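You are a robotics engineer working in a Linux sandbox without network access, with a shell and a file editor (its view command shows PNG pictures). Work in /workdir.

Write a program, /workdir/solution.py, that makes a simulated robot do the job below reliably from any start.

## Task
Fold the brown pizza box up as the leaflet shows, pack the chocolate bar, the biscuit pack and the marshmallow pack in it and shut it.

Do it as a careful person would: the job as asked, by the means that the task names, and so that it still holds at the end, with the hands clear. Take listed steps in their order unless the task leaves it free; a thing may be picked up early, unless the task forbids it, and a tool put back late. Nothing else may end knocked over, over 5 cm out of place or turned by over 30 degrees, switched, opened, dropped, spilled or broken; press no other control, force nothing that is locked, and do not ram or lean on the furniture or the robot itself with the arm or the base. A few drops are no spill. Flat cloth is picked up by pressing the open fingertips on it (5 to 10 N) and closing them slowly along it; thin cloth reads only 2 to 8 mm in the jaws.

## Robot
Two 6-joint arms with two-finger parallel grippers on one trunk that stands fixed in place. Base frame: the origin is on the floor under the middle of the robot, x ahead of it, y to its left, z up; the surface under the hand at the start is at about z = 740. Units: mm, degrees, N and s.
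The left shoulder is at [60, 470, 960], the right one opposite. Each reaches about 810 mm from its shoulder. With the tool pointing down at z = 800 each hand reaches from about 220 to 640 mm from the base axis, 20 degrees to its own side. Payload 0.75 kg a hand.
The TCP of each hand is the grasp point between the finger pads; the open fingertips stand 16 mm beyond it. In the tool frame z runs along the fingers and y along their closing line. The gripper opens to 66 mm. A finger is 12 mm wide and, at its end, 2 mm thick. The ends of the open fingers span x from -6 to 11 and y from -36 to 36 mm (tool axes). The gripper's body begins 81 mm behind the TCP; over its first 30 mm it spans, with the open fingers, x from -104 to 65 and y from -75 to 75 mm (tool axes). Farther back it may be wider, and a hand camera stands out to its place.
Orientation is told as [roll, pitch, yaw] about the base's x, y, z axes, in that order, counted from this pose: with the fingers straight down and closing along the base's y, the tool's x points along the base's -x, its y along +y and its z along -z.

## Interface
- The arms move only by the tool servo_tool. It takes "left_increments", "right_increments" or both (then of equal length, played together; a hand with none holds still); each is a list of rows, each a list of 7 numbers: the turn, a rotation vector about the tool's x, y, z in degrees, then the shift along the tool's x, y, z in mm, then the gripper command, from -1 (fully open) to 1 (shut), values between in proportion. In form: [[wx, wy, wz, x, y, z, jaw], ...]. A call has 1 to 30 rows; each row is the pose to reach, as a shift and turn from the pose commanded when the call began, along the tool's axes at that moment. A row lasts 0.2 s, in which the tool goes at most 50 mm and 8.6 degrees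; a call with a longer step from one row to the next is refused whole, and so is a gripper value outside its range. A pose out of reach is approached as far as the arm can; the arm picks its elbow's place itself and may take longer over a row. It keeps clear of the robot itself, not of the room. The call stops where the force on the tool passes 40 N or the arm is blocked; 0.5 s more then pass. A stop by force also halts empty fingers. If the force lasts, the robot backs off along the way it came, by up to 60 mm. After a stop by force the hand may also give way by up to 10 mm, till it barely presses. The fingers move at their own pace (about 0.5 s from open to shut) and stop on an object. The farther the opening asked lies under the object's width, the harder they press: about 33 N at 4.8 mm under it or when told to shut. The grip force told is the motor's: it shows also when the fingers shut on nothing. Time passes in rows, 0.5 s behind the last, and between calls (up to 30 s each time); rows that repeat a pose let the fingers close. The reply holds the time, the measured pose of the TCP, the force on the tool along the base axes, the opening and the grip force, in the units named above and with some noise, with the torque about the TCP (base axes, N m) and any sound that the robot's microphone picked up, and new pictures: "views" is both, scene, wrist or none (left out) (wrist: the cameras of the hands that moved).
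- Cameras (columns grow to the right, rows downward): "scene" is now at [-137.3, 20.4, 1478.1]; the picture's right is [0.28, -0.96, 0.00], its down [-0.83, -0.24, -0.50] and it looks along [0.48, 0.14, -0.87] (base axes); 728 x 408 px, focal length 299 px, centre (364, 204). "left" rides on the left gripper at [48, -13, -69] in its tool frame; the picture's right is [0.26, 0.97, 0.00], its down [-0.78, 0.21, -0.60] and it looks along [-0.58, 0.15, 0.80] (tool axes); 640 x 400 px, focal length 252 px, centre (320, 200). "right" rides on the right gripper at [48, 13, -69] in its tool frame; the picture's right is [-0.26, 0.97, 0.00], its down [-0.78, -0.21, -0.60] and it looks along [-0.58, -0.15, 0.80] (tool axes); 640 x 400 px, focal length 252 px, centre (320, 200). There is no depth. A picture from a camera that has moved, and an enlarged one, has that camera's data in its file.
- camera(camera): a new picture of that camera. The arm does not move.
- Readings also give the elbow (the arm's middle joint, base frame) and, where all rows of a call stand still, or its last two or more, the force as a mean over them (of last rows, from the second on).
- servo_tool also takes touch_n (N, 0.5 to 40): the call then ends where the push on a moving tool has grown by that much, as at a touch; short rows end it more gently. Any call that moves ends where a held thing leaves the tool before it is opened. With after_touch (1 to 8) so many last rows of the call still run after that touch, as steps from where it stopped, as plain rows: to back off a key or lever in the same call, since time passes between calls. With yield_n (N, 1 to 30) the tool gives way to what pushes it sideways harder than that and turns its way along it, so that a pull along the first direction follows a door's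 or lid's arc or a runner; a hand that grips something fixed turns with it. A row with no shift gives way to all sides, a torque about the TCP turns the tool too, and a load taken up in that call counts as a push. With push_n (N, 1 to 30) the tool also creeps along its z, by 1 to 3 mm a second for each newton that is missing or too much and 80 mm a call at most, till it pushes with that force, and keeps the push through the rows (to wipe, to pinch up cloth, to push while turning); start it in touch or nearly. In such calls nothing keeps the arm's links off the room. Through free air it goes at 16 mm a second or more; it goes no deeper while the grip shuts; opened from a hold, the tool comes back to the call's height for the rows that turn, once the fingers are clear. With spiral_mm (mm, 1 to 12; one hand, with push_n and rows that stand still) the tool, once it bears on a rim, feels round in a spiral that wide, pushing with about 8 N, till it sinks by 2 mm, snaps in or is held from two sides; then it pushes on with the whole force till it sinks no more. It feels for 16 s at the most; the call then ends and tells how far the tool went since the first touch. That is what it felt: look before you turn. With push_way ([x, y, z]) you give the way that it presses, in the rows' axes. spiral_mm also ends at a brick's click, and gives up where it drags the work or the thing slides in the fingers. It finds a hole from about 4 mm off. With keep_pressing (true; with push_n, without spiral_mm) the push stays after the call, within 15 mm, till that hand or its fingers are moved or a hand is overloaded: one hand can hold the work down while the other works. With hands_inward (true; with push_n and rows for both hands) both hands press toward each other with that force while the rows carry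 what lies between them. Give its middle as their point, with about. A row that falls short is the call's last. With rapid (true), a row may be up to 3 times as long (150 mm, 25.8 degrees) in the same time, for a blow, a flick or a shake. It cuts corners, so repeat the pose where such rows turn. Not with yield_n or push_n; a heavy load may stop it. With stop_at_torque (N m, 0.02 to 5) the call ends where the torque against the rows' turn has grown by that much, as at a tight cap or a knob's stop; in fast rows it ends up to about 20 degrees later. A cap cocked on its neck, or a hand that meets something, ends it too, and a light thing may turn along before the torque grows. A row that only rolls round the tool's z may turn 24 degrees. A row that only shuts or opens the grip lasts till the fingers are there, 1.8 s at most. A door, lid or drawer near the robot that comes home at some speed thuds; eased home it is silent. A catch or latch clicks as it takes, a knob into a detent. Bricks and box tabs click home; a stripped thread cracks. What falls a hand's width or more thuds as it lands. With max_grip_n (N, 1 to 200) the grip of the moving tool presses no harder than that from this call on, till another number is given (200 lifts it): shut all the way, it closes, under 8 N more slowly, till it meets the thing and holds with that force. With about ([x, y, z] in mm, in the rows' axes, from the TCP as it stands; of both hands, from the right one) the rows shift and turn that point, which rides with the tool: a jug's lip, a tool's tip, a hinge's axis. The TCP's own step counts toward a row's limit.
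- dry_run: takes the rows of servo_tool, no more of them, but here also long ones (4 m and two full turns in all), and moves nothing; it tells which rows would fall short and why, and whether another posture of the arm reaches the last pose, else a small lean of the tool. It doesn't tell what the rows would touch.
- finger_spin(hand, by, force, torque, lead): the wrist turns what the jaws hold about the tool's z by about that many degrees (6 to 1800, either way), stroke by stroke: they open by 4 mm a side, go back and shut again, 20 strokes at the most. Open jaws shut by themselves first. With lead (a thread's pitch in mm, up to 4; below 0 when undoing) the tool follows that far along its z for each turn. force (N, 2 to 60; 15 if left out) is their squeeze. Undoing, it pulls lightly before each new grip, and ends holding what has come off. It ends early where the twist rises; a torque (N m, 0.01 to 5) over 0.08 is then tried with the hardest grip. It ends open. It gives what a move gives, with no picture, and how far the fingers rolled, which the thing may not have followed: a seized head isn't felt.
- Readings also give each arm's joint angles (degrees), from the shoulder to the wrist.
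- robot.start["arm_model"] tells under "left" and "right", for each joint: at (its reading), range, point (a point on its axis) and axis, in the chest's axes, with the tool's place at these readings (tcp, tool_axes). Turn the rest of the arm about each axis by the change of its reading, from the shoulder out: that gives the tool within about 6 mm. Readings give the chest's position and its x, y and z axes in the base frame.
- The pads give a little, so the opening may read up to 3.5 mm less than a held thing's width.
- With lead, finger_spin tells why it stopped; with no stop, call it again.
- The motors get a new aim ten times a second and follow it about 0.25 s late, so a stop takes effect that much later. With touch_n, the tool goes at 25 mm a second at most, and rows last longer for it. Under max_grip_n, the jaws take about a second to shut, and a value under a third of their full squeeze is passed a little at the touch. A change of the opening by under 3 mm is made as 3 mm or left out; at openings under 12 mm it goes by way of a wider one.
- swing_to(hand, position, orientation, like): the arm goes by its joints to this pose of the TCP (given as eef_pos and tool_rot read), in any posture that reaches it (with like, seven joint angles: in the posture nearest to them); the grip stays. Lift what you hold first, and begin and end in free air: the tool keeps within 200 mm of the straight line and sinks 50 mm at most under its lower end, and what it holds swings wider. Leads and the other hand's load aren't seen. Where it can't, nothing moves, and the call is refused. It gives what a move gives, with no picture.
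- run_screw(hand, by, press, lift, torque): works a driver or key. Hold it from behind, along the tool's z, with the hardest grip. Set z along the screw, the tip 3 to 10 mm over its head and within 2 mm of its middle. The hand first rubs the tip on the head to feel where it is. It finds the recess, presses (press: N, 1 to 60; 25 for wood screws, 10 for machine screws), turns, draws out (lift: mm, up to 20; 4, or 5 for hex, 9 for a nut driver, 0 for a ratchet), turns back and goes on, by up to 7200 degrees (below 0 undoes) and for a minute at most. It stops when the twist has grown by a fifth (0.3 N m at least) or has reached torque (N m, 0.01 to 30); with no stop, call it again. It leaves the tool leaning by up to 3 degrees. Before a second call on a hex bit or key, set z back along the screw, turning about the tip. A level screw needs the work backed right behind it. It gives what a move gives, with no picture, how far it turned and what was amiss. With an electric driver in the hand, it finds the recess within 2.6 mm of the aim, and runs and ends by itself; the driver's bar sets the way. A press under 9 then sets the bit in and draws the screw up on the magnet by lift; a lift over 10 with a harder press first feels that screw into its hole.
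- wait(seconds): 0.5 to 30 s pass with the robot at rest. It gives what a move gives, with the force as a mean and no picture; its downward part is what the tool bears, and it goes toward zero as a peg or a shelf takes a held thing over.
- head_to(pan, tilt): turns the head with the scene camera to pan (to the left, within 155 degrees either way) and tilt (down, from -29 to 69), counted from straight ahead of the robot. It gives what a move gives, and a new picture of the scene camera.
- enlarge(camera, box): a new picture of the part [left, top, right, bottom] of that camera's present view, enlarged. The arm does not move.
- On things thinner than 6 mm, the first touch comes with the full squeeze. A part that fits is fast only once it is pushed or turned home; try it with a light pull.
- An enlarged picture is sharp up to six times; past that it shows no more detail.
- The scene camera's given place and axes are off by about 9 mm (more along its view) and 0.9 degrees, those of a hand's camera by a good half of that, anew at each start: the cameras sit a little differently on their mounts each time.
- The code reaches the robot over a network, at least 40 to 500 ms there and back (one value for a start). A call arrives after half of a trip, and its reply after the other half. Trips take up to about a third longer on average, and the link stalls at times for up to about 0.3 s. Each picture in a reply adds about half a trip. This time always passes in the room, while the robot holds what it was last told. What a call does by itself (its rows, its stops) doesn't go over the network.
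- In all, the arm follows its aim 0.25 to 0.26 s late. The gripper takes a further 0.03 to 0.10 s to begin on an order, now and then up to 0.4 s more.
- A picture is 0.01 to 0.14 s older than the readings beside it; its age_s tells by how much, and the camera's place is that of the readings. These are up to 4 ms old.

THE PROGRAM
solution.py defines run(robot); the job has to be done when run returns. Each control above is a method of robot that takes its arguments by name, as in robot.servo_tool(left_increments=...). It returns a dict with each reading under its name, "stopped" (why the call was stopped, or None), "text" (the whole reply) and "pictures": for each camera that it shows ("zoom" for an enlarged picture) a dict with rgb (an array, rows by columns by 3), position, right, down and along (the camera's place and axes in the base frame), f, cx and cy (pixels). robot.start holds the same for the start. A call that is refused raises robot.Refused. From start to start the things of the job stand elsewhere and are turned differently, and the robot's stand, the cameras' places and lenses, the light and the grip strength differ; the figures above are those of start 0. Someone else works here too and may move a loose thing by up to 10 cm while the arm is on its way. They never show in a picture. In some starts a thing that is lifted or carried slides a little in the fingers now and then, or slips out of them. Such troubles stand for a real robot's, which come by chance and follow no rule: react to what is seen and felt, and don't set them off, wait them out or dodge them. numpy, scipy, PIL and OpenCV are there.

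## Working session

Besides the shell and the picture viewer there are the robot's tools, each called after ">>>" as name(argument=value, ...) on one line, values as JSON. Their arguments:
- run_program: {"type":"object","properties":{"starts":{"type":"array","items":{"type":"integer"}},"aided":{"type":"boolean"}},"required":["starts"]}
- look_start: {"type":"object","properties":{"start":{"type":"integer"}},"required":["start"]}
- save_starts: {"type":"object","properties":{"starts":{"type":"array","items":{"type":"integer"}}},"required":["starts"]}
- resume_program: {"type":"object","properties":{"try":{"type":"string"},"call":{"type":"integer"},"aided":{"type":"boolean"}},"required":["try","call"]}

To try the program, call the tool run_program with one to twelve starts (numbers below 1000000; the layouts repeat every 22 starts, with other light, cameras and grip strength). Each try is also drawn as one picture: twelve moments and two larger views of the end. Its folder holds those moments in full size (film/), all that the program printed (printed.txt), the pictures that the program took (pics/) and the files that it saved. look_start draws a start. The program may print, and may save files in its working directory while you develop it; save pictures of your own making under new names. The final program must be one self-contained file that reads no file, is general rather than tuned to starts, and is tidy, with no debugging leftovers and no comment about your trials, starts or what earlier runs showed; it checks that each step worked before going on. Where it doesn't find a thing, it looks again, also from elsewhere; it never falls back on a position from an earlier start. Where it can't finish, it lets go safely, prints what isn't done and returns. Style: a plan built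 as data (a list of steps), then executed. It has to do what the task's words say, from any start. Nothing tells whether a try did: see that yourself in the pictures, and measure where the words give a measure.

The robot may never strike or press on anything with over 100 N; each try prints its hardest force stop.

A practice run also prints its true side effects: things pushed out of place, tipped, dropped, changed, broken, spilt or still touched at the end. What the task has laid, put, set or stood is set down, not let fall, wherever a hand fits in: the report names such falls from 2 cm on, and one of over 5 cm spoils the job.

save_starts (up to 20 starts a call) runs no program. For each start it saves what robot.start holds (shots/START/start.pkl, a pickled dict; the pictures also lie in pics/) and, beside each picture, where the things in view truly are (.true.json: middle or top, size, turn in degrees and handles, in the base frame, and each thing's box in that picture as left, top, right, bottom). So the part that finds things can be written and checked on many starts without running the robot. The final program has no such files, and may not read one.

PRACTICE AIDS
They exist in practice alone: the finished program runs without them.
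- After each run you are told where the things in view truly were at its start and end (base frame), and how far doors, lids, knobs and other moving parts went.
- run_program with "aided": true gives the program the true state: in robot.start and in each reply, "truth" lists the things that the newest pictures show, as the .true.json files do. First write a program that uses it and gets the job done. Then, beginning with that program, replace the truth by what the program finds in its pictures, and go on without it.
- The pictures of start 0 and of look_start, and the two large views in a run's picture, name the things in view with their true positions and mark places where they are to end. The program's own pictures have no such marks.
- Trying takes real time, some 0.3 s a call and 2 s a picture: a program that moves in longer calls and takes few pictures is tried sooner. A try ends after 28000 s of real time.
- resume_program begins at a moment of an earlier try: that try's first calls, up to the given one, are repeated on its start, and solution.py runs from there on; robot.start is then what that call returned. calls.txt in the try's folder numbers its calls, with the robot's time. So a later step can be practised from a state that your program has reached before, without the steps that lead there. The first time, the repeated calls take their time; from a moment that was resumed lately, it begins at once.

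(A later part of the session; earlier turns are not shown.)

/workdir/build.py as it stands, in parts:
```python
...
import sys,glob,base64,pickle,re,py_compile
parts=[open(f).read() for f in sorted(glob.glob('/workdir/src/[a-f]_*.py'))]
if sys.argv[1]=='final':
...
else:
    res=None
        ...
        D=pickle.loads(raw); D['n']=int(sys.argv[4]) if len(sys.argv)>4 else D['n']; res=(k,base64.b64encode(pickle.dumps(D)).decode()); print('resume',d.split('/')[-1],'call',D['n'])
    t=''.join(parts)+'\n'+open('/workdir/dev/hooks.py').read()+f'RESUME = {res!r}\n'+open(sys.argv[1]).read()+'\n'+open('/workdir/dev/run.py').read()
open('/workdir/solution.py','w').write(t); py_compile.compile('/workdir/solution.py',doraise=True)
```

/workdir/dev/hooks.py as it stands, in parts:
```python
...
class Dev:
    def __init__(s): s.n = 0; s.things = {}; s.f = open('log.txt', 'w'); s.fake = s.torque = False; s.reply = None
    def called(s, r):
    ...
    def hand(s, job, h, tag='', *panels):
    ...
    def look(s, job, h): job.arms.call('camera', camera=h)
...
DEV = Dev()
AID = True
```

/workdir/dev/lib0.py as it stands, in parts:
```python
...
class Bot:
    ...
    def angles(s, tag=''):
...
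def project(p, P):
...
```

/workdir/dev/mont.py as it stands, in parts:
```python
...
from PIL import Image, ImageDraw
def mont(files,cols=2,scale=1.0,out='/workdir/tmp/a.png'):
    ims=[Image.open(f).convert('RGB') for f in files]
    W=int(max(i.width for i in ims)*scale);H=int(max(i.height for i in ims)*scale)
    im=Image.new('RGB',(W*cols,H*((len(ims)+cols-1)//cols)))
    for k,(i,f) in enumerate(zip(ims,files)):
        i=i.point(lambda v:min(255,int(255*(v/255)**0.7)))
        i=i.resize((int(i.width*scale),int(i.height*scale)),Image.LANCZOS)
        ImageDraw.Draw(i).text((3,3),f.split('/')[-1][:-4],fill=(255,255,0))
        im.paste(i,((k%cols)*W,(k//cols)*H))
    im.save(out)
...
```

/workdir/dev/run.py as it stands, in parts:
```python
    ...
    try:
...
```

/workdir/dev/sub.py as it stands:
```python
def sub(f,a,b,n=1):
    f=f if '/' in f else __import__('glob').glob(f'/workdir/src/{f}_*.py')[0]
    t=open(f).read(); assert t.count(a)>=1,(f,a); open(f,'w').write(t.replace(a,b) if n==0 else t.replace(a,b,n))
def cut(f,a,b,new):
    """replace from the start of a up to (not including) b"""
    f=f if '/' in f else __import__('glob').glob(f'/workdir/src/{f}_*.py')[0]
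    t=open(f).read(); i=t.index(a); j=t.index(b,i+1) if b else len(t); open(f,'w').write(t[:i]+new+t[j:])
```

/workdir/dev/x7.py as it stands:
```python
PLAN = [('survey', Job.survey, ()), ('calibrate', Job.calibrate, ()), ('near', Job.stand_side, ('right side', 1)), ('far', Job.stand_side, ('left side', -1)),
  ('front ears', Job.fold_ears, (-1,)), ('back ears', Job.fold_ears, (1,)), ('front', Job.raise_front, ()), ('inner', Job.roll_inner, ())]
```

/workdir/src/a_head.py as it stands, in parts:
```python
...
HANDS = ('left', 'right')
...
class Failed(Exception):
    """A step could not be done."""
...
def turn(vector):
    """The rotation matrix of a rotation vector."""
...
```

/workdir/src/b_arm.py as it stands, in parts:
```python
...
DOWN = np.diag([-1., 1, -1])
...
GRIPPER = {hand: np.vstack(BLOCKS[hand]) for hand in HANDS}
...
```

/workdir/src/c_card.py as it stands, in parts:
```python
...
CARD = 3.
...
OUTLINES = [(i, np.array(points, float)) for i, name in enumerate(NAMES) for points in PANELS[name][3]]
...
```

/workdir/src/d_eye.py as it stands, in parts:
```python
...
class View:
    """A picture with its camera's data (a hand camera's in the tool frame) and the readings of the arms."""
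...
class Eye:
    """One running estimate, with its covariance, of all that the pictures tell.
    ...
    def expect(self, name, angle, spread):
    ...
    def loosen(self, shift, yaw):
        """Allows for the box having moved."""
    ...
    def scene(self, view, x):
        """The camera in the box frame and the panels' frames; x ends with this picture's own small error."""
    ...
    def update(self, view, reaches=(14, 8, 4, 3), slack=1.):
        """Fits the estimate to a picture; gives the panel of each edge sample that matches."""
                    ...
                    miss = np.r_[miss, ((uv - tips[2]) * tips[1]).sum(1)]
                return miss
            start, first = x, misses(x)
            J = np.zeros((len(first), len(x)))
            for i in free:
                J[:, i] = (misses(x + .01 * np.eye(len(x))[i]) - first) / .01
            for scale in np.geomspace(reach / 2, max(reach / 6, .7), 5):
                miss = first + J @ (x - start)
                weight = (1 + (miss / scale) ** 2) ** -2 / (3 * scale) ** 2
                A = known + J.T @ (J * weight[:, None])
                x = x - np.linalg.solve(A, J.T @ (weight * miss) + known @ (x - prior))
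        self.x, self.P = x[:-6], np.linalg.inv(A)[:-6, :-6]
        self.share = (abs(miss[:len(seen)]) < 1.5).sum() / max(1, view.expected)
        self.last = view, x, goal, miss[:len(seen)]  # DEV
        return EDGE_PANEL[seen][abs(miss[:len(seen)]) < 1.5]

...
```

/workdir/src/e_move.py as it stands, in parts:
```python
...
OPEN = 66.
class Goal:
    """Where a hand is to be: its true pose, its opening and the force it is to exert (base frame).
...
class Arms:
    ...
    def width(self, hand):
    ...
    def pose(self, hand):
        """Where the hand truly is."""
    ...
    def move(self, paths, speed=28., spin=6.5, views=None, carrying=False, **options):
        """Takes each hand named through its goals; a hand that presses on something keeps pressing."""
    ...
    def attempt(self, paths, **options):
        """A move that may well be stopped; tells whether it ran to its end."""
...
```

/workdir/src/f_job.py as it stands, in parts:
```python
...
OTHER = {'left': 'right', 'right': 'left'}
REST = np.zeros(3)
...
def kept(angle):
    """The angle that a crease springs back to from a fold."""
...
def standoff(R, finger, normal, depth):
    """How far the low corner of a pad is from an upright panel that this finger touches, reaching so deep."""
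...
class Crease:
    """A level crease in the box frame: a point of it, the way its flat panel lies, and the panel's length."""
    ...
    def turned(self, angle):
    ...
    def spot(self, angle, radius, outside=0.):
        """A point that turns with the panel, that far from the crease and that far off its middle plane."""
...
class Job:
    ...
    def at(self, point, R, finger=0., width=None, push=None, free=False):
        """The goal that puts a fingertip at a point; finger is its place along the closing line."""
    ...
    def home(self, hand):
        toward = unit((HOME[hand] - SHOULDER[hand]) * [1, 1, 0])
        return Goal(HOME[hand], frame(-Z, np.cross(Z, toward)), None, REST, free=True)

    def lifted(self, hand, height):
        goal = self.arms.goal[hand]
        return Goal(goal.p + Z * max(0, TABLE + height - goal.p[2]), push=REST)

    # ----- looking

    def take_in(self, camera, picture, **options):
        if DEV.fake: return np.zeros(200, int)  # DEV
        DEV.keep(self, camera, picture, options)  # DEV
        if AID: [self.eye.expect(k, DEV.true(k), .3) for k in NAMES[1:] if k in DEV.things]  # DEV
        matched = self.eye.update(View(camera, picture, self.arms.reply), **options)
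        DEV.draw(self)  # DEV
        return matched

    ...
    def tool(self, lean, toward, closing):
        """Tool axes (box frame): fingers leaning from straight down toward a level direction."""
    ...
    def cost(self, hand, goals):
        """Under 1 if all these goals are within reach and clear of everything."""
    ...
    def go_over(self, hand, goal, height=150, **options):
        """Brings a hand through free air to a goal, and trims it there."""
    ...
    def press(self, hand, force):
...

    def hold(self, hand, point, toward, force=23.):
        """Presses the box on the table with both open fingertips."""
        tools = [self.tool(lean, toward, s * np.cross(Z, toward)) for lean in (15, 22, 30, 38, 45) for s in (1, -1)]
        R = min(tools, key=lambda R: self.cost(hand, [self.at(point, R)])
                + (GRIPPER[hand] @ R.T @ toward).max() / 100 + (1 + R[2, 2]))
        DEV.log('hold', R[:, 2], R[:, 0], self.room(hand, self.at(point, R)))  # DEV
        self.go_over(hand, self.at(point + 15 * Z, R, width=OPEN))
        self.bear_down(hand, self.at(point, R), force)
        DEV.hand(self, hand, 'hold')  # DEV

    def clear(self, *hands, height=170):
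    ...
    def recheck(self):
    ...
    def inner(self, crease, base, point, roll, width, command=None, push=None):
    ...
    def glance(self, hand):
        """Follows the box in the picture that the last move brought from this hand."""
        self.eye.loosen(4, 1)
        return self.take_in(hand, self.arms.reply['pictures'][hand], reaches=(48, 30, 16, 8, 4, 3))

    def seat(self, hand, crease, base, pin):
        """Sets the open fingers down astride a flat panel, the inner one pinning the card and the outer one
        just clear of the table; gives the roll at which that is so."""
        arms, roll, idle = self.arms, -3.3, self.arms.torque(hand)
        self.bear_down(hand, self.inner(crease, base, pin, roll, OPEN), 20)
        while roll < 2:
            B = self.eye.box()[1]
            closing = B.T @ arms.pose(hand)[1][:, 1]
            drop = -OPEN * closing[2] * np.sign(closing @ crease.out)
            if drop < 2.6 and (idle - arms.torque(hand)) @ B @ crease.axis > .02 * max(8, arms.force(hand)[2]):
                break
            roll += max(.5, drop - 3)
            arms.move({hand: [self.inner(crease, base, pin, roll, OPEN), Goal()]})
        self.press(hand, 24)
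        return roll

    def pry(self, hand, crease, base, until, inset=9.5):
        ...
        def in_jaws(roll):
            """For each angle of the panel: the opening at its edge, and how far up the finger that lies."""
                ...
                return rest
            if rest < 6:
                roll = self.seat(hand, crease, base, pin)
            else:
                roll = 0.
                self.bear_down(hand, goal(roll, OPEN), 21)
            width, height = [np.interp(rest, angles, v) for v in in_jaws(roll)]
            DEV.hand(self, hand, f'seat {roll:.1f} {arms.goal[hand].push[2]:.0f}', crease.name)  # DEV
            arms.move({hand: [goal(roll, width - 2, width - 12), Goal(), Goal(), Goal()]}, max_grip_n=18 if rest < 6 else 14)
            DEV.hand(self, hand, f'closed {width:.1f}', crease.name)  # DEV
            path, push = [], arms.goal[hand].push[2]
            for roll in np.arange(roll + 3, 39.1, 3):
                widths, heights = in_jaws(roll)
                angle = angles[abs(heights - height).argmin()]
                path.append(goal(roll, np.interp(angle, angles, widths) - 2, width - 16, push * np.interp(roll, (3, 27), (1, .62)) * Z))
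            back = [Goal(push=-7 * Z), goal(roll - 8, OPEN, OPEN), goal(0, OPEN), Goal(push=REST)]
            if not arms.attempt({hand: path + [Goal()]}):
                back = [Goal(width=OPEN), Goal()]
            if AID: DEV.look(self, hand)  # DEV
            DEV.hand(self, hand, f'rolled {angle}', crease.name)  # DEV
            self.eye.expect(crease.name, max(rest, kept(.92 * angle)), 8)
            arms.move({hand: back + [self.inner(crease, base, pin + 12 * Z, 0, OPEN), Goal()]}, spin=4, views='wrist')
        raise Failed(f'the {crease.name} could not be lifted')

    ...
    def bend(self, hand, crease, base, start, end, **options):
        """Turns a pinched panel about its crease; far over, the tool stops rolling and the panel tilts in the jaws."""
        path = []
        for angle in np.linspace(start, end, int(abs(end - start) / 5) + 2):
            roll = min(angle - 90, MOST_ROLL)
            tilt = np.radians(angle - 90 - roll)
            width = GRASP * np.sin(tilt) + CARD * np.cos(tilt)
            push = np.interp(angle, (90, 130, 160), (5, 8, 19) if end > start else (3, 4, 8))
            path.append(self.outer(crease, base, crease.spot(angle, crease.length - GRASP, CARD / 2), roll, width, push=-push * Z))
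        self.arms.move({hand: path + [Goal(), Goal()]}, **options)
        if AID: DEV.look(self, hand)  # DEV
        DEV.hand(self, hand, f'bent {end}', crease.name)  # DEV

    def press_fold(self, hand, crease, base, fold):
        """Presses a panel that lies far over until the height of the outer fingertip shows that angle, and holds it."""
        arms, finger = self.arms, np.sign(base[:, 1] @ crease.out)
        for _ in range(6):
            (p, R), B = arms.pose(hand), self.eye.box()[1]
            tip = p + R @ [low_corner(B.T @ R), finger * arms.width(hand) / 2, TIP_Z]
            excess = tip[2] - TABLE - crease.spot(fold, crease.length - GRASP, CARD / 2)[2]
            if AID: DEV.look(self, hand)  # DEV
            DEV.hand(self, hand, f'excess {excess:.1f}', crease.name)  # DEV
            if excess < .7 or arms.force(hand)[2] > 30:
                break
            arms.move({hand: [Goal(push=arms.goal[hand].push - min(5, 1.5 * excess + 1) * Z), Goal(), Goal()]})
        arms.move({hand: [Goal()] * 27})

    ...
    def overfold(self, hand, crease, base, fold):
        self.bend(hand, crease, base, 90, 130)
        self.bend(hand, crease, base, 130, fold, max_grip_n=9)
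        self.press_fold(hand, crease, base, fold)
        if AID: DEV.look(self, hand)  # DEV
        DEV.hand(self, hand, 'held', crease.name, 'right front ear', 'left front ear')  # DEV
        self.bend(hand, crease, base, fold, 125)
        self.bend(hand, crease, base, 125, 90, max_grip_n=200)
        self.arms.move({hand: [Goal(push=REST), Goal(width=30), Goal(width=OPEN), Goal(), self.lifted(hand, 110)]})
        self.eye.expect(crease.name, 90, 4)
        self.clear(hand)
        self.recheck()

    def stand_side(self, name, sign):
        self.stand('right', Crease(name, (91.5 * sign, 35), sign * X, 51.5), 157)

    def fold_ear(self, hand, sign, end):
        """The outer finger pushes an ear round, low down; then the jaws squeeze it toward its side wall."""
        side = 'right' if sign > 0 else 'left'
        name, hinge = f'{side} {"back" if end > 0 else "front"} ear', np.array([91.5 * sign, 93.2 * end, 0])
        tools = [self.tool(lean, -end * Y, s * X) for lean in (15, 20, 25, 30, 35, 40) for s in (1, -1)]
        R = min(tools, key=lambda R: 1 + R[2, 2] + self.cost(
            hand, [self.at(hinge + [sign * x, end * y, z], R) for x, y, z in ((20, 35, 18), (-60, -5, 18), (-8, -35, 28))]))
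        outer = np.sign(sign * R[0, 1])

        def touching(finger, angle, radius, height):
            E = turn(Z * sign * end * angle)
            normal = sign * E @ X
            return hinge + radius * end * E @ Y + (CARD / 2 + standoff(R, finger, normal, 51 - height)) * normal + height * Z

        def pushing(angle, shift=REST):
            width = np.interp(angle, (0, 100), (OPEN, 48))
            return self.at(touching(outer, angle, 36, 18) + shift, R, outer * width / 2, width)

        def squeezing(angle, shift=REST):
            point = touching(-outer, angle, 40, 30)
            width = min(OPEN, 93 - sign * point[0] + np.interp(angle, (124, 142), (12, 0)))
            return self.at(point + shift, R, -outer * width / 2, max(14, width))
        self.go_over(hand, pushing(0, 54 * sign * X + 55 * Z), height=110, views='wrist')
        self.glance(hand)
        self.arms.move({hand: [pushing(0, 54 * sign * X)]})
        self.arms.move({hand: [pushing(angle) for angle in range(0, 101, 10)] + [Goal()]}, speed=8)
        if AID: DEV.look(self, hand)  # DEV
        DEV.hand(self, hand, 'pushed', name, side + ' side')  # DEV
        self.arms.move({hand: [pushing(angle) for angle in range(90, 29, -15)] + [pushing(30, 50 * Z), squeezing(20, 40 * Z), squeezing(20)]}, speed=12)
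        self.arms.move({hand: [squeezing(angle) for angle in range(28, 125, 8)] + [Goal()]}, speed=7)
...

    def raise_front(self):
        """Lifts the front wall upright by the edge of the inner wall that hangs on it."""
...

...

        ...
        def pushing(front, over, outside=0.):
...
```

```bash
cd /workdir
cat > dev/off.py <<'E'
"""offline vision: from off import *"""
import glob,pickle,json,sys,os,numpy as np,cv2
G={}
def reload():
    t=''.join(open(f).read() for f in sorted(glob.glob('/workdir/src/[a-f]_*.py')))+open('/workdir/dev/hooks.py').read().replace("open('log.txt', 'w')","open('/dev/null', 'w')")
    exec(compile(t,'src','exec'),G); globals().update({k:v for k,v in G.items() if not k.startswith('__')})
reload()
def load(path):
    d=pickle.load(open(path,'rb')); d['picture']['rgb']=cv2.imdecode(d['picture']['rgb'],-1)
    e=Eye(); vars(e).update(d['eye']); return d,e,View(d['camera'],d['picture'],d['reply'])
def views(run): return sorted(glob.glob(f'/workdir/runs/{run}*/v[0-9]*.pkl'))
def overlay(e):
    view,x,goal,miss=e.last; im=np.uint8(255*(view.rgb/255.)**.7).copy(); pose,fr=e.scene(view,x); im[view.hidden[::2,::2]>0,2]|=64
    for i,P in OUTLINES:
        Q=np.c_[P,np.full(len(P),1.5)]@fr[0][i].T+fr[1][i]
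        if ((Q-pose[0])@pose[1][:,2]>10).all(): cv2.polylines(im,[np.int32(view.project(pose,Q)*4)],True,(255,0,255),1,cv2.LINE_AA,2)
    for u,m in zip(goal,miss): cv2.circle(im,tuple(np.int32(u+.5).tolist()),1,(255,255,0) if abs(m)<1.5 else (255,0,0),-1)
    return im
def sheet(ims,cols,scale=1,path='/workdir/tmp/a.png'):
    h,w=max(i.shape[0] for i in ims),max(i.shape[1] for i in ims); S=np.zeros((h*-(-len(ims)//cols),w*cols,3),np.uint8)
    for k,i in enumerate(ims): S[k//cols*h:k//cols*h+i.shape[0],k%cols*w:k%cols*w+i.shape[1]]=i
    cv2.imwrite(path,cv2.resize(S,None,fx=scale,fy=scale,interpolation=cv2.INTER_AREA)[:,:,::-1])
E
cd dev && python3 - <<'E'
from off import *
d,e,v0=load(views('050')[0]); r=glob.glob('/workdir/runs/049*')[0]
for pic,st in (('098','s074'),('109','s083')):
    j=json.load(open(f'{r}/pics/{pic}_right.json')); j['rgb']=cv2.imread(f'{r}/pics/{pic}_right.png')[:,:,::-1]
    C=np.c_[j['right'],j['down'],j['along']]; R=C@v0.C.T; p=np.array(j['position'])-R@v0.p
    rep=dict(d['reply'],right_eef_pos=p,right_tool_rot=Rotation.from_matrix(R@DOWN).as_euler('xyz',degrees=True),right_grip_width=66)
    e=Eye(); vars(e).update(pickle.load(open(f'{r}/{st}.pkl','rb'))['eye']); e.loosen(4,1); e.expect('left side',0,.3)
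    v=View('right',j,rep)
    for reach in (48,30,16,8,4,3):
        m=e.update(v,(reach,)); print(reach,v.expected,len(e.last[3]),np.round(np.percentile(e.last[3],[10,50,90]),1) if len(e.last[3]) else '',e.x[e.BOX])
    print(v.rgb[100,330:380:3].tolist())
E
```

```text
48 32 32 [13.9 19.1 24.5] [398.7 -46.1 184.1]
30 40 40 [10.2 15.1 20.5] [397.4 -46.2 184.1]
16 49 27 [ 9.  11.3 13.8] [397.  -46.2 184.1]
8 47 0  [397.  -46.2 184.1]
4 47 0  [397.  -46.2 184.1]
3 47 0  [397.  -46.2 184.1]
[[160, 134, 99], [160, 134, 100], [154, 130, 94], [157, 132, 98], [159, 135, 100], [157, 134, 98], [157, 133, 99], [161, 136, 101], [156, 133, 98], [163, 141, 103], [164, 140, 105], [57, 53, 38], [52, 60, 48], [61, 72, 57], [74, 89, 72], [82, 101, 83], [88, 106, 84]]
48 35 34 [27.3 34.7 43. ] [399.4 -46.  184.1]
30 42 10 [27.1 28.7 30.2] [399.4 -46.  184.1]
16 38 0  [399.4 -46.  184.1]
8 38 0  [399.3 -46.1 184.1]
4 37 0  [399.3 -46.1 184.1]
3 37 0  [399.3 -46.1 184.1]
[[180, 153, 113], [178, 152, 113], [178, 150, 112], [177, 150, 113], [179, 153, 115], [149, 133, 104], [56, 63, 50], [63, 75, 59], [82, 99, 80], [93, 113, 91], [99, 121, 98], [102, 124, 100], [104, 126, 105], [105, 127, 103], [102, 124, 102], [102, 125, 102], [100, 124, 100]]
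```

```bash
cd /workdir && python3 - <<'E'
import sys; sys.path.insert(0,'dev')
from sub import *
sub('d',"(1 + (miss / scale) ** 2) ** -2 / (3 * scale) ** 2","(1 + (miss / scale) ** 2) ** -2 / (6.3 * scale)")
sub('f',"self.eye.loosen(4, 1)","self.eye.loosen(7, 1.5)")
cut('f',"            arms.move({hand: [goal(roll, width - 2, width - 12)","        raise Failed(f'the {crease.name} could not be lifted')","""            arms.move({hand: [goal(roll, width - 2, width - 12), Goal(), Goal(), Goal()]}, max_grip_n=11 if rest < 6 else 13)
            DEV.hand(self, hand, f'closed {width:.1f}', crease.name)  # DEV
            path, push = [], arms.goal[hand].push[2]
            while roll < 37:
                roll += 1.1 if rest < 6 and roll < 20 else 2.2
                widths, heights = in_jaws(roll)
                angle = angles[abs(heights - height).argmin()]
                path.append(goal(roll, np.interp(angle, angles, widths) - 2, width - 16, push * np.interp(roll, (3, 30), (1, .7)) * Z))
            arms.attempt({hand: path + [Goal()]})
            if AID: DEV.look(self, hand)  # DEV
            DEV.hand(self, hand, f'rolled {angle}', crease.name)  # DEV
            self.eye.expect(crease.name, max(rest, kept(.92 * angle)), 8)
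            arms.move({hand: [self.relaxed(hand, 4), Goal(), self.inner(crease, base, pin + 22 * Z, roll, arms.width(hand) + 4),
                              self.inner(crease, base, pin + 22 * Z, roll - 8, OPEN, OPEN), self.inner(crease, base, pin + 20 * Z, 0, OPEN), Goal()]},
                      spin=5, views='wrist')
""")
sub('f',"""    # ----- looking
""","""    def relaxed(self, hand, opening):
        \"\"\"The goal at which a hand stops pressing and opens by so much, without moving.\"\"\"
        return Goal(*self.arms.pose(hand), min(OPEN, self.arms.width(hand) + opening), REST)

    # ----- looking
""")
sub('f',"self.press(hand, 24)\n        return roll","self.press(hand, 21)\n        return roll")
sub('f',"sign * X, 51.5), 157)","sign * X, 51.5), 162)")
sub('f',"np.interp(angle, (90, 130, 160), (5, 8, 19) if","np.interp(angle, (90, 130, 160), (5, 9, 24) if")
E
cd dev && python3 - <<'E'
from off import *
d,e,v0=load(views('050')[0]); r=glob.glob('/workdir/runs/049*')[0]
for pic,st in (('098','s074'),('109','s083'),('120','s093')):
    j=json.load(open(f'{r}/pics/{pic}_right.json')); j['rgb']=cv2.imread(f'{r}/pics/{pic}_right.png')[:,:,::-1]
    C=np.c_[j['right'],j['down'],j['along']]; R=C@v0.C.T; p=np.array(j['position'])-R@v0.p
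    rep=dict(d['reply'],right_eef_pos=p,right_tool_rot=Rotation.from_matrix(R@DOWN).as_euler('xyz',degrees=True),right_grip_width=66)
    e=Eye(); vars(e).update(pickle.load(open(f'{r}/{st}.pkl','rb'))['eye']); e.loosen(7,1.5); e.expect('left side',0,.3)
    v=View('right',j,rep); e.update(v,(48,30,16,8,4,3)); print(e.share,e.x[e.BOX])
E
cd .. && python3 build.py dev/x7.py 029 1 && python3 dev/fake2.py 14
```

```text
1.0 [391.8 -46.3 182.5]
1.0 [386.3 -46.3 181.8]
0.9846153846153847 [386.9 -46.5 182.3]
resume 029_start14 call 9
start 14 calls 171 pics 68 s 303  
```

```bash
cd /workdir && python3 - <<'E'
import sys; sys.path.insert(0,'dev')
from sub import *
sub('f',"self.bend(hand, crease, base, 125, 90, max_grip_n=200)","self.bend(hand, crease, base, 125, 96, max_grip_n=200)")
E
python3 build.py dev/x7.py 029 1
```

```text
resume 029_start14 call 9
```

>>> resume_program(try="029_start14", call=9, aided=true)

```text
start 14: the program ran to its end; ended at 218 s after 90 calls; force stops 1, the hardest at 40 N; side effects: treat box is still touched; treat box right front ear is still touched; picture: runs/051_start14/film.png
truly, at the start (base frame, mm): brown pizza box middle [388.0, -53.0, 741.0], turned -176.0 degrees; chocolate bar middle [351.0, 333.0, 748.0], turned -100.0 degrees; brown pizza box inside top [388.0, -54.0, 743.0], turned -176.0 degrees; biscuit pack middle [461.0, 275.0, 751.0], turned -115.0 degrees; marshmallow pack middle [577.0, 292.0, 751.0], turned 71.0 degrees; brown pizza box right side middle [271.0, -61.0, 741.0], turned to 0.0 degrees (shut 90.0, open 0.0); brown pizza box right back ear middle [280.0, -183.0, 741.0], turned to 0.0 degrees (shut 90.0, open 0.0); brown pizza box right front ear middle [262.0,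 61.0, 741.0], turned to -0.0 degrees (shut 90.0, open 0.0); brown pizza box front wall middle [379.0, 69.0, 741.0], turned to -0.0 degrees (shut 90.0, open 0.0); brown pizza box back wall middle [397.0, -174.0, 741.0], turned to -0.0 degrees (shut 90.0, open 0.0); brown pizza box wall top middle [376.0, 98.0, 741.0], turned to -0.0 degrees (shut 90.0, open 0.0); brown pizza box inner wall middle [374.0, 127.0, 741.0], turned to 0.0 degrees (shut 90.0, open 0.0); brown pizza box left side middle [505.0, -44.0, 741.0], turned to 0.0 degrees (shut 90.0, open 0.0); brown pizza box right lid wing middle [299.0, -303.0, 741.0], turned to 0.0 degrees (shut 90.0, open 0.0); brown pizza box left back ear middle [514.0, -165.0, 741.0], turned to 0.0 degrees (shut 90.0, open 0.0); brown pizza box left front ear middle [495.0, 78.0, 741.0], turned to -0.0 degrees (shut 90.0, open 0.0)
truly, at the end (base frame, mm): brown pizza box middle [376.0, -73.0, 741.0], turned 179.0 degrees; chocolate bar middle [351.0, 333.0, 748.0], turned -100.0 degrees; brown pizza box inside top [376.0, -75.0, 743.0], turned 179.0 degrees; biscuit pack middle [461.0, 275.0, 751.0], turned -115.0 degrees; marshmallow pack middle [577.0, 292.0, 751.0], turned 71.0 degrees; brown pizza box right front ear middle [299.0, 49.0, 766.0], turned to 21.5 degrees (shut 90.0, open 0.0); brown pizza box front wall middle [378.0, 49.0, 742.0], turned to 0.0 degrees (shut 90.0, open 0.0); brown pizza box back wall middle [373.0, -195.0, 741.0], turned to 0.0 degrees (shut 90.0, open 0.0); brown pizza box wall top middle [379.0, 78.0, 742.0], turned to 0.1 degrees (shut 90.0, open 0.0); brown pizza box inner wall middle [379.0, 107.0, 742.0], turned to 0.0 degrees (shut 90.0, open 0.0); brown pizza box right side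 middle [286.0, -71.0, 767.0], turned to 94.4 degrees (shut 90.0, open 0.0); brown pizza box left side middle [465.0, -75.0, 767.0], turned to 93.8 degrees (shut 90.0, open 0.0); brown pizza box right back ear middle [265.0, -185.0, 768.0], turned to -42.4 degrees (shut 90.0, open 0.0); brown pizza box left back ear middle [483.0, -189.0, 768.0], turned to -43.4 degrees (shut 90.0, open 0.0); brown pizza box left front ear middle [488.0, 40.0, 768.0], turned to -43.1 degrees (shut 90.0, open 0.0); brown pizza box lid middle [371.0, -312.0, 741.0], turned to -0.0 degrees (shut 90.0, open 0.0)
truly, parts that move: brown pizza box right side turns from 90 (shut) to 0 (open) degrees: 0 at the start, 0 to 161.8 on the way, 94.4 at the end; brown pizza box right back ear turns from 90 (shut) to 0 (open) degrees: 0 at the start, -76.8 to 0 on the way, -42.4 at the end; brown pizza box right front ear turns from 90 (shut) to 0 (open) degrees: -0 at the start, -76.4 to 21.8 on the way, 21.5 at the end; brown pizza box front wall turns from 90 (shut) to 0 (open) degrees: -0 at the start, -0 to 0.8 on the way, 0 at the end; brown pizza box back wall turns from 90 (shut) to 0 (open) degrees: -0 at the start, -0.1 to 0.3 on the way, 0 at the end; brown pizza box wall top turns from 90 (shut) to 0 (open) degrees: -0 at the start, -0 to 0.1 on the way, 0.1 at the end; brown pizza box inner wall turns from 90 (shut) to 0 (open) degrees: 0 at the start, 0 to 0 on the way, 0 at the end; brown pizza box left side turns from 90 (shut) to 0 (open) degrees: 0 at the start, 0 to 162.4 on the way, 93.8 at the end
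EXC <run_path>.Stopped: a move was stopped: stopped in row 17 (right hand): the forc
```

```bash
cd /workdir && ./L 051 150 | grep -v -e seat -e closed -e 'rest'
```

```text
10 == 2 near
20 rolled 46.0 r [121 40 27] [87 40 1] F [1 2 18] w 43.3 g 0.2 rs 8.4
28 rolled 52.0 r [131 40 32] [90 38 1] F [9 6 24] w 51.2 g 10.6 rs 48.7
30 pinched r [95 32 45] [89 32 45] F [2 2 1] w 5.9 g 20.3 rs 65.4
32 bent 130 r [62 37 31] [61 37 30] F [4 3 2] w 2.0 g 32.0 rs 127.9
34 bent 162 r [55 37 23] [50 37 19] F [8 8 26] w 5.6 g 10.1 rs 144.6
35 excess 7.3 r [55 37 23] [50 37 19] F [8 8 26] w 5.6 g 10.1 rs 145.2
37 excess 4.5 r [53 37 20] [48 37 16] F [3 6 27] w 5.6 g 10.4 rs 148.8
39 excess 2.3 r [51 37 18] [46 37 14] F [1 2 27] w 6.2 g 10.1 rs 152.4
41 excess -1.4 r [50 37 14] [44 37 9] F [-4 -2 23] w 7.2 g 11.1 rs 159.1
43 held r [49 37 12] [43 38 7] F [-3 -3 22] w 7.5 g 10.9 rs 161.8 rfe -76.4 lfe 0.1
45 bent 125 r [68 35 33] [66 35 31] F [-4 -3 0] w 2.5 g 7.7 rs 124.9
47 bent 96 r [89 34 39] [87 34 39] F [-2 -2 -1] w 1.8 g 31.7 rs 97.0
50 ck2 box [389. -58.5 183.6] 0.96 [386.0, -55.0, 742.0] 184.0 0 rs 96~0/96 rfe -42~0/-42 rbe -43~0/-43 ls 1~0/1
50 == 3 far
60 rolled 47.0 r [-119 38 31] [-82 37 3] F [0 0 12] w 46.1 g 0.0 ls 12.3
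66 rolled 56.0 r [-122 40 32] [-84 40 3] F [0 0 13] w 47.5 g 10.1 ls 48.6
68 pinched r [-92 36 38] [-90 36 38] F [-8 -5 -1] w 2.0 g 32.1 ls 86.5
70 bent 130 r [-64 37 29] [-62 37 28] F [-1 -1 1] w 2.0 g 31.9 ls 128.0
72 bent 162 r [-59 37 22] [-56 37 20] F [0 2 22] w 4.0 g 10.8 ls 141.0
73 excess 6.9 r [-59 37 22] [-56 37 20] F [0 2 22] w 4.0 g 10.8 ls 141.4
75 excess 5.0 r [-57 38 20] [-53 38 17] F [-2 -2 22] w 4.9 g 10.9 ls 145.0
77 excess 3.5 r [-56 37 19] [-51 37 15] F [-3 -1 22] w 5.9 g 11.3 ls 148.0
79 excess 2.7 r [-56 37 18] [-51 37 14] F [-4 -1 25] w 6.4 g 10.6 ls 149.6
81 excess 1.8 r [-55 38 17] [-49 38 13] F [-5 -4 26] w 7.0 g 10.8 ls 151.5
83 excess -0.6 r [-53 37 15] [-47 37 10] F [-5 -4 27] w 8.3 g 11.4 ls 156.2
85 held r [-52 37 11] [-44 38 5] F [-4 -2 27] w 10.1 g 10.7 ls 162.4 rfe -42.1 lfe -78.2
87 bent 125 r [-66 36 29] [-64 36 28] F [0 0 0] w 2.5 g 6.6 ls 125.1
89 bent 96 r [-87 36 40] [-85 36 40] F [0 1 0] w 1.8 g 31.8 ls 94.0
92 ck3 box [369.3 -67.5 181.4] 0.9 [367.0, -64.0, 742.0] 182.0 0 rs 96~0/96 rfe -42~0/-42 rbe -42~0/-42 ls 94~0/94 lfe -43~0/-43 lbe -43~0/-43
92 == 4 front ears
92 hold [0. -0.6 -0.8] [0. -0.8 0.6] 23.591026073256884
96 hold r [35 53 -1] [-31 52 0] F [-2 -5 21] w 65.7 g 0.1
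99 STOP stopped in row 17 (right hand): the force on the tool passed its limit at 40 N (the readings are from after the stop); t
99 line 1041, in run line 937, in fold_ears line 918, in fold_ear line 542, in move <run_path>.Stopped: a move was stopped: stopped in row 17 (right h
99 exc l [71 -120 12] [23 -118 11] F [-1 3 -1] w 47.6 g 0.3
99 exc r [27 56 0] [-38 57 0] F [0 1 3] w 65.8 g 0.1
```

```bash
cd /workdir
python3 - <<'E'
import sys; sys.path.insert(0,'dev')
from sub import *
sub('f',"self.bend(hand, crease, base, 125, 96, max_grip_n=200)","self.bend(hand, crease, base, 125, 86, max_grip_n=200)")
sub('f',"sign * X, 51.5), 162)","sign * X, 51.5), 159)")
sub('f',"arms.move({hand: [Goal()] * 27})","arms.move({hand: [Goal(push=.88 * arms.goal[hand].push)] + [Goal()] * 26})")
sub('f',"touching(outer, angle, 36, 18) + shift","touching(outer, angle, 36, np.interp(angle, (-5, 100), (13, 40))) + shift")
sub('f',"touching(-outer, angle, 40, 30)","touching(-outer, angle, 40, np.interp(angle, (40, 100), (20, 32)))")
sub('f',"""        self.go_over(hand, pushing(0, 54 * sign * X + 55 * Z), height=110, views='wrist')
        self.glance(hand)
        self.arms.move({hand: [pushing(0, 54 * sign * X)]})
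        self.arms.move({hand: [pushing(angle) for angle in range(0, 101, 10)] + [Goal()]}, speed=8)
""","""        self.go_over(hand, pushing(-20, 55 * Z), height=110, views='wrist')
        self.glance(hand)
        first = self.eye.angle(name) - 18
        self.arms.move({hand: [pushing(first, 50 * Z), pushing(first), Goal()]})
        self.arms.move({hand: [pushing(angle) for angle in np.arange(first, 104, 9)] + [Goal()] * 3}, speed=8)
""")
sub('f',"pushing(30, 50 * Z), squeezing(20, 40 * Z)","pushing(30, 45 * Z), squeezing(20, 45 * Z)")
sub('f',"((20, 35, 18), (-60, -5, 18), (-8, -35, 28))","((0, 35, 13), (-60, -5, 40), (20, 35, 20), (-8, -35, 32))")
sub('f',"force=23.)","force=20.)")
E
python3 build.py dev/x7.py 051 3
```

```text
resume 051_start14 call 92
```

>>> resume_program(try="051_start14", call=92, aided=true)

```text
start 14: the program ran to its end; ended at 231 s after 13 calls; force stops 1, the hardest at 40 N; side effects: treat box is still touched; treat box right front ear is still touched; picture: runs/052_start14/film.png
truly, at the start (base frame, mm): brown pizza box middle [388.0, -53.0, 741.0], turned -176.0 degrees; chocolate bar middle [351.0, 333.0, 748.0], turned -100.0 degrees; brown pizza box inside top [388.0, -54.0, 743.0], turned -176.0 degrees; biscuit pack middle [461.0, 275.0, 751.0], turned -115.0 degrees; marshmallow pack middle [577.0, 292.0, 751.0], turned 71.0 degrees; brown pizza box right side middle [271.0, -61.0, 741.0], turned to 0.0 degrees (shut 90.0, open 0.0); brown pizza box right back ear middle [280.0, -183.0, 741.0], turned to 0.0 degrees (shut 90.0, open 0.0); brown pizza box right front ear middle [262.0, 61.0, 741.0], turned to -0.0 degrees (shut 90.0, open 0.0); brown pizza box front wall middle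 [379.0, 69.0, 741.0], turned to -0.0 degrees (shut 90.0, open 0.0); brown pizza box back wall middle [397.0, -174.0, 741.0], turned to -0.0 degrees (shut 90.0, open 0.0); brown pizza box wall top middle [376.0, 98.0, 741.0], turned to -0.0 degrees (shut 90.0, open 0.0); brown pizza box inner wall middle [374.0, 127.0, 741.0], turned to 0.0 degrees (shut 90.0, open 0.0); brown pizza box left side middle [505.0, -44.0, 741.0], turned to 0.0 degrees (shut 90.0, open 0.0); brown pizza box right lid wing middle [299.0, -303.0, 741.0], turned to 0.0 degrees (shut 90.0, open 0.0); brown pizza box left back ear middle [514.0, -165.0, 741.0], turned to 0.0 degrees (shut 90.0, open 0.0); brown pizza box left front ear middle [495.0, 78.0, 741.0], turned to -0.0 degrees (shut 90.0, open 0.0)
truly, at the end (base frame, mm): brown pizza box middle [390.0, -85.0, 745.0], turned 178.0 degrees; chocolate bar middle [351.0, 333.0, 748.0], turned -100.0 degrees; brown pizza box inside top [390.0, -87.0, 746.0], turned 178.0 degrees; biscuit pack middle [461.0, 275.0, 751.0], turned -115.0 degrees; marshmallow pack middle [577.0, 292.0, 751.0], turned 71.0 degrees; brown pizza box right front ear middle [323.0, 38.0, 767.0], turned to 17.9 degrees (shut 90.0, open 0.0); brown pizza box back wall middle [385.0, -207.0, 741.0], turned to 1.8 degrees (shut 90.0, open 0.0); brown pizza box right side middle [310.0, -83.0, 767.0], turned to 117.9 degrees (shut 90.0, open 0.0); brown pizza box front wall middle [394.0, 37.0, 745.0], turned to -8.4 degrees (shut 90.0, open 0.0); brown pizza box left side middle [480.0, -89.0, 770.0], turned to 93.9 degrees (shut 90.0, open 0.0); brown pizza box right back ear middle [289.0, -196.0, 772.0], turned to -42.4 degrees (shut 90.0, open 0.0); brown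 pizza box wall top middle [395.0, 66.0, 742.0], turned to 4.6 degrees (shut 90.0, open 0.0); brown pizza box left back ear middle [495.0, -203.0, 768.0], turned to -43.4 degrees (shut 90.0, open 0.0); brown pizza box inner wall middle [396.0, 94.0, 741.0], turned to 2.1 degrees (shut 90.0, open 0.0); brown pizza box lid middle [381.0, -324.0, 742.0], turned to -0.0 degrees (shut 90.0, open 0.0); brown pizza box left front ear middle [504.0, 25.0, 775.0], turned to -43.1 degrees (shut 90.0, open 0.0)
truly, parts that move: brown pizza box right side turns from 90 (shut) to 0 (open) degrees: 0 at the start, 0 to 161.8 on the way, 117.9 at the end; brown pizza box right back ear turns from 90 (shut) to 0 (open) degrees: 0 at the start, -76.8 to 0 on the way, -42.4 at the end; brown pizza box right front ear turns from 90 (shut) to 0 (open) degrees: -0 at the start, -76.4 to 21.3 on the way, 17.9 at the end; brown pizza box front wall turns from 90 (shut) to 0 (open) degrees: -0 at the start, -8.6 to 0.8 on the way, -8.4 at the end; brown pizza box back wall turns from 90 (shut) to 0 (open) degrees: -0 at the start, -0.1 to 1.9 on the way, 1.8 at the end; brown pizza box wall top turns from 90 (shut) to 0 (open) degrees: -0 at the start, -0 to 4.6 on the way, 4.6 at the end; brown pizza box inner wall turns from 90 (shut) to 0 (open) degrees: 0 at the start, 0 to 2.3 on the way, 2.1 at the end; brown pizza box left side turns from 90 (shut) to 0 (open) degrees: 0 at the start, 0 to 162.4 on the way, 93.9 at the end
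EXC <run_path>.Stopped: a move was stopped: stopped in row 5 (left hand): the force
```

```bash
cd /workdir && ./L 052 170 | grep -v -e seat -e closed -e 'rest'
```

```text
93 == 4 front ears
93 hold [0. -0.6 -0.8] [0. -0.8 0.6] 23.591026073256884
97 hold r [36 52 -1] [-30 51 0] F [-4 -3 18] w 66.0 g 0.4
101 pushed l [63 -114 32] [14 -112 32] F [10 -16 1] w 49.0 g 3.7 rfe 21.3 rs 111.2
104 half l [112 -96 27] [56 -98 26] F [13 -26 12] w 55.9 g 0.1 rfe 18.4 rs 117.7
105 STOP stopped in row 5 (left hand): the force on the tool passed its limit at 40 N (the readings are from after the stop); the
105 line 1042, in run line 938, in fold_ears line 926, in fold_ear line 542, in move <run_path>.Stopped: a move was stopped: stopped in row 5 (left hand): the force on th
105 exc l [84 -91 27] [53 -93 26] F [0 2 3] w 31.3 g 0.0
105 exc r [15 70 1] [-50 73 2] F [2 4 6] w 66.0 g 0.6
```

```bash
cd /workdir
python3 - <<'E'
import sys; sys.path.insert(0,'dev')
from sub import *
sub('f',"self.bend(hand, crease, base, 125, 86, max_grip_n=200)","self.bend(hand, crease, base, 125, 90, max_grip_n=200)")
sub('f',"sign * X, 51.5), 159)","sign * X, 51.5), 162)")
cut('f','    def fold_ear(','    def raise_front(','''    def steady(self, hand, crease, toward, angle, depth=24., force=10.):
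        """Pinches an upright panel and holds it at an angle, pressing it on the table."""
        point = crease.spot(angle, crease.length - depth)
        tools = [crease.turned(angle - 90) @ self.tool(lean, toward, s * crease.out) for lean in (22, 30, 38, 45) for s in (1, -1)]
        R = min(tools, key=lambda R: self.cost(hand, [self.at(point, R)]) + (GRIPPER[hand] @ R.T @ toward).max() / 100 + 1 + R[2, 2])
        self.go_over(hand, self.at(point + (depth + 20) * Z, R, width=OPEN), height=120, views='wrist')
        self.glance(hand)
        self.arms.move({hand: [self.at(point, R, width=30), Goal(), Goal(width=16), Goal(width=0), Goal(), Goal(), Goal(push=-force * Z), Goal()]},
                       speed=12, max_grip_n=200)
        DEV.hand(self, hand, 'steady', crease.name)  # DEV
        if not .8 < self.arms.width(hand) < 6:
            raise Failed(f'the {crease.name} is not between the fingers')
        self.eye.expect(crease.name, angle, 2)

    def let_go(self, hand, height=110):
        self.arms.move({hand: [self.relaxed(hand, 0), Goal(width=26), Goal(), Goal(self.arms.pose(hand)[0] + 45 * Z), self.lifted(hand, height)]})

    def fold_ear(self, sign, end):
        """One hand holds a side wall leaning out a little, so that its ear swings clear of the floor. A finger of
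        the other sweeps the ear round, and the jaws squeeze it toward the wall."""
        hand, side = 'right' if end > 0 else 'left', 'right' if sign > 0 else 'left'
        name, wall = f'{side} {"back" if end > 0 else "front"} ear', Crease(side + ' side', (91.5 * sign, -28 * end), sign * X, 51.5)
        self.steady(OTHER[hand], wall, end * Y, 86)

        def sweeping(R, angle, lift=0.):
            outer, E = np.sign(sign * R[0, 1]), turn(Z * sign * end * angle)
            normal = sign * E @ X
            point = [93.5 * sign, 93.2 * end, 32 + lift] + 40 * end * E @ Y + (CARD / 2 + standoff(R, -outer, normal, 19)) * normal
            width = np.clip(95.5 - sign * point[0] + np.interp(angle, (124, 142), (12, 0)), 14, OPEN)
            return self.at(point, R, -outer * width / 2, width)
        first, last = self.eye.angle(name) - 18, 154
        tools = [self.tool(lean, -end * Y, s * X) for lean in (15, 20, 25, 30, 35, 40) for s in (1, -1)]
        R = min(tools, key=lambda R: 1 + R[2, 2] + self.cost(hand, [sweeping(R, angle) for angle in (first, 40, 100, last)]))
        above = sweeping(R, 0, 45)
        self.go_over(hand, Goal(above.p, above.R, OPEN), height=110, views='wrist')
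        self.glance(hand)
        first = self.eye.angle(name) - 18
        self.arms.move({hand: [sweeping(R, first, 40), sweeping(R, first), Goal()]})
        self.arms.move({hand: [sweeping(R, angle) for angle in np.linspace(first, 124, 20)] + [Goal()]}, speed=9)
        if AID: DEV.look(self, hand)  # DEV
        DEV.hand(self, hand, 'half', name, side + ' side')  # DEV
        self.arms.move({hand: [sweeping(R, angle) for angle in np.linspace(130, last, 5)] + [Goal()] * 10}, speed=6)
        if AID: DEV.look(self, hand)  # DEV
        DEV.hand(self, hand, 'full', name, side + ' side')  # DEV
        self.arms.move({hand: [sweeping(R, angle) for angle in np.linspace(146, 66, 9)] + [sweeping(R, 66, 70)]}, speed=10)
        self.let_go(OTHER[hand])
        if AID: DEV.look(self, hand)  # DEV
        DEV.hand(self, hand, 'left', name, side + ' side')  # DEV
        self.eye.expect(name, 87, 6)
        self.eye.expect(wall.name, 91, 2)

    def fold_ears(self, end):
        for sign in (1, -1):
            self.fold_ear(sign, end)
        self.clear(*HANDS)
        self.recheck()

''')
E
python3 build.py dev/x7.py && python3 dev/fake2.py 14; python3 build.py dev/x7.py 051 3
```

```text
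start 14 calls 170 pics 68 s 303 86l:plate 87l:plate 2
resume 051_start14 call 92
```

>>> resume_program(try="051_start14", call=92, aided=true)

```text
start 14: the program ran to its end; ended at 448 s after 90 calls; force stops 0; side effects: none; picture: runs/053_start14/film.png
truly, at the start (base frame, mm): brown pizza box middle [388.0, -53.0, 741.0], turned -176.0 degrees; chocolate bar middle [351.0, 333.0, 748.0], turned -100.0 degrees; brown pizza box inside top [388.0, -54.0, 743.0], turned -176.0 degrees; biscuit pack middle [461.0, 275.0, 751.0], turned -115.0 degrees; marshmallow pack middle [577.0, 292.0, 751.0], turned 71.0 degrees; brown pizza box right side middle [271.0, -61.0, 741.0], turned to 0.0 degrees (shut 90.0, open 0.0); brown pizza box right back ear middle [280.0, -183.0, 741.0], turned to 0.0 degrees (shut 90.0, open 0.0); brown pizza box right front ear middle [262.0, 61.0, 741.0], turned to -0.0 degrees (shut 90.0, open 0.0); brown pizza box front wall middle [379.0, 69.0, 741.0], turned to -0.0 degrees (shut 90.0, open 0.0); brown pizza box back wall middle [397.0, -174.0, 741.0], turned to -0.0 degrees (shut 90.0, open 0.0); brown pizza box wall top middle [376.0, 98.0, 741.0], turned to -0.0 degrees (shut 90.0, open 0.0); brown pizza box inner wall middle [374.0, 127.0, 741.0], turned to 0.0 degrees (shut 90.0, open 0.0); brown pizza box left side middle [505.0, -44.0, 741.0], turned to 0.0 degrees (shut 90.0, open 0.0); brown pizza box right lid wing middle [299.0, -303.0, 741.0], turned to 0.0 degrees (shut 90.0, open 0.0); brown pizza box left back ear middle [514.0, -165.0, 741.0], turned to 0.0 degrees (shut 90.0, open 0.0); brown pizza box left front ear middle [495.0, 78.0, 741.0], turned to -0.0 degrees (shut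 90.0, open 0.0)
truly, at the end (base frame, mm): brown pizza box middle [367.0, -69.0, 742.0], turned -178.0 degrees; chocolate bar middle [351.0, 333.0, 748.0], turned -100.0 degrees; brown pizza box inside top [367.0, -71.0, 743.0], turned -178.0 degrees; biscuit pack middle [461.0, 275.0, 751.0], turned -115.0 degrees; marshmallow pack middle [577.0, 292.0, 751.0], turned 71.0 degrees; brown pizza box lid flap middle [380.0, -420.0, 742.0], turned to 0.2 degrees (shut 90.0, open 0.0); brown pizza box right lid wing middle [269.0, -315.0, 742.0], turned to 0.3 degrees (shut 90.0, open 0.0); brown pizza box lid middle [376.0, -308.0, 741.0], turned to 0.0 degrees (shut 90.0, open 0.0); brown pizza box right back ear middle [302.0, -167.0, 772.0], turned to 84.2 degrees (shut 90.0, open 0.0); brown pizza box left lid wing middle [483.0, -307.0, 742.0], turned to 0.4 degrees (shut 90.0, open 0.0); brown pizza box back wall middle [372.0, -191.0, 742.0], turned to -0.0 degrees (shut 90.0, open 0.0); brown pizza box left back ear middle [435.0, -161.0, 768.0], turned to 87.2 degrees (shut 90.0, open 0.0); brown pizza box wall top middle [362.0, 60.0, 785.0], turned to 26.4 degrees (shut 90.0, open 0.0); brown pizza box inner wall middle [363.0, 39.0, 800.0], turned to 72.7 degrees (shut 90.0, open 0.0); brown pizza box right front ear middle [247.0, 41.0, 762.0], turned to -42.7 degrees (shut 90.0, open 0.0); brown pizza box front wall middle [363.0, 44.0, 762.0], turned to 51.7 degrees (shut 90.0, open 0.0)
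truly, parts that move: brown pizza box right side turns from 90 (shut) to 0 (open) degrees: 0 at the start, 0 to 95.6 on the way, 77.9 at the end; brown pizza box right back ear turns from 90 (shut) to 0 (open) degrees: 0 at the start, -42.4 to 152 on the way, 84.2 at the end; brown pizza box right front ear turns from 90 (shut) to 0 (open) degrees: -0 at the start, -55.2 to -0 on the way, -42.7 at the end; brown pizza box front wall turns from 90 (shut) to 0 (open) degrees: -0 at the start, -0.1 to 90.7 on the way, 51.7 at the end; brown pizza box back wall turns from 90 (shut) to 0 (open) degrees: -0 at the start, -2.2 to 0.8 on the way, -0 at the end; brown pizza box wall top turns from 90 (shut) to 0 (open) degrees: -0 at the start, -0.4 to 51.2 on the way, 26.4 at the end; brown pizza box inner wall turns from 90 (shut) to 0 (open) degrees: 0 at the start, 0 to 127.7 on the way, 72.7 at the end; brown pizza box left side turns from 90 (shut) to 0 (open) degrees: 0 at the start, 0 to 93.9 on the way, 87.7 at the end
```

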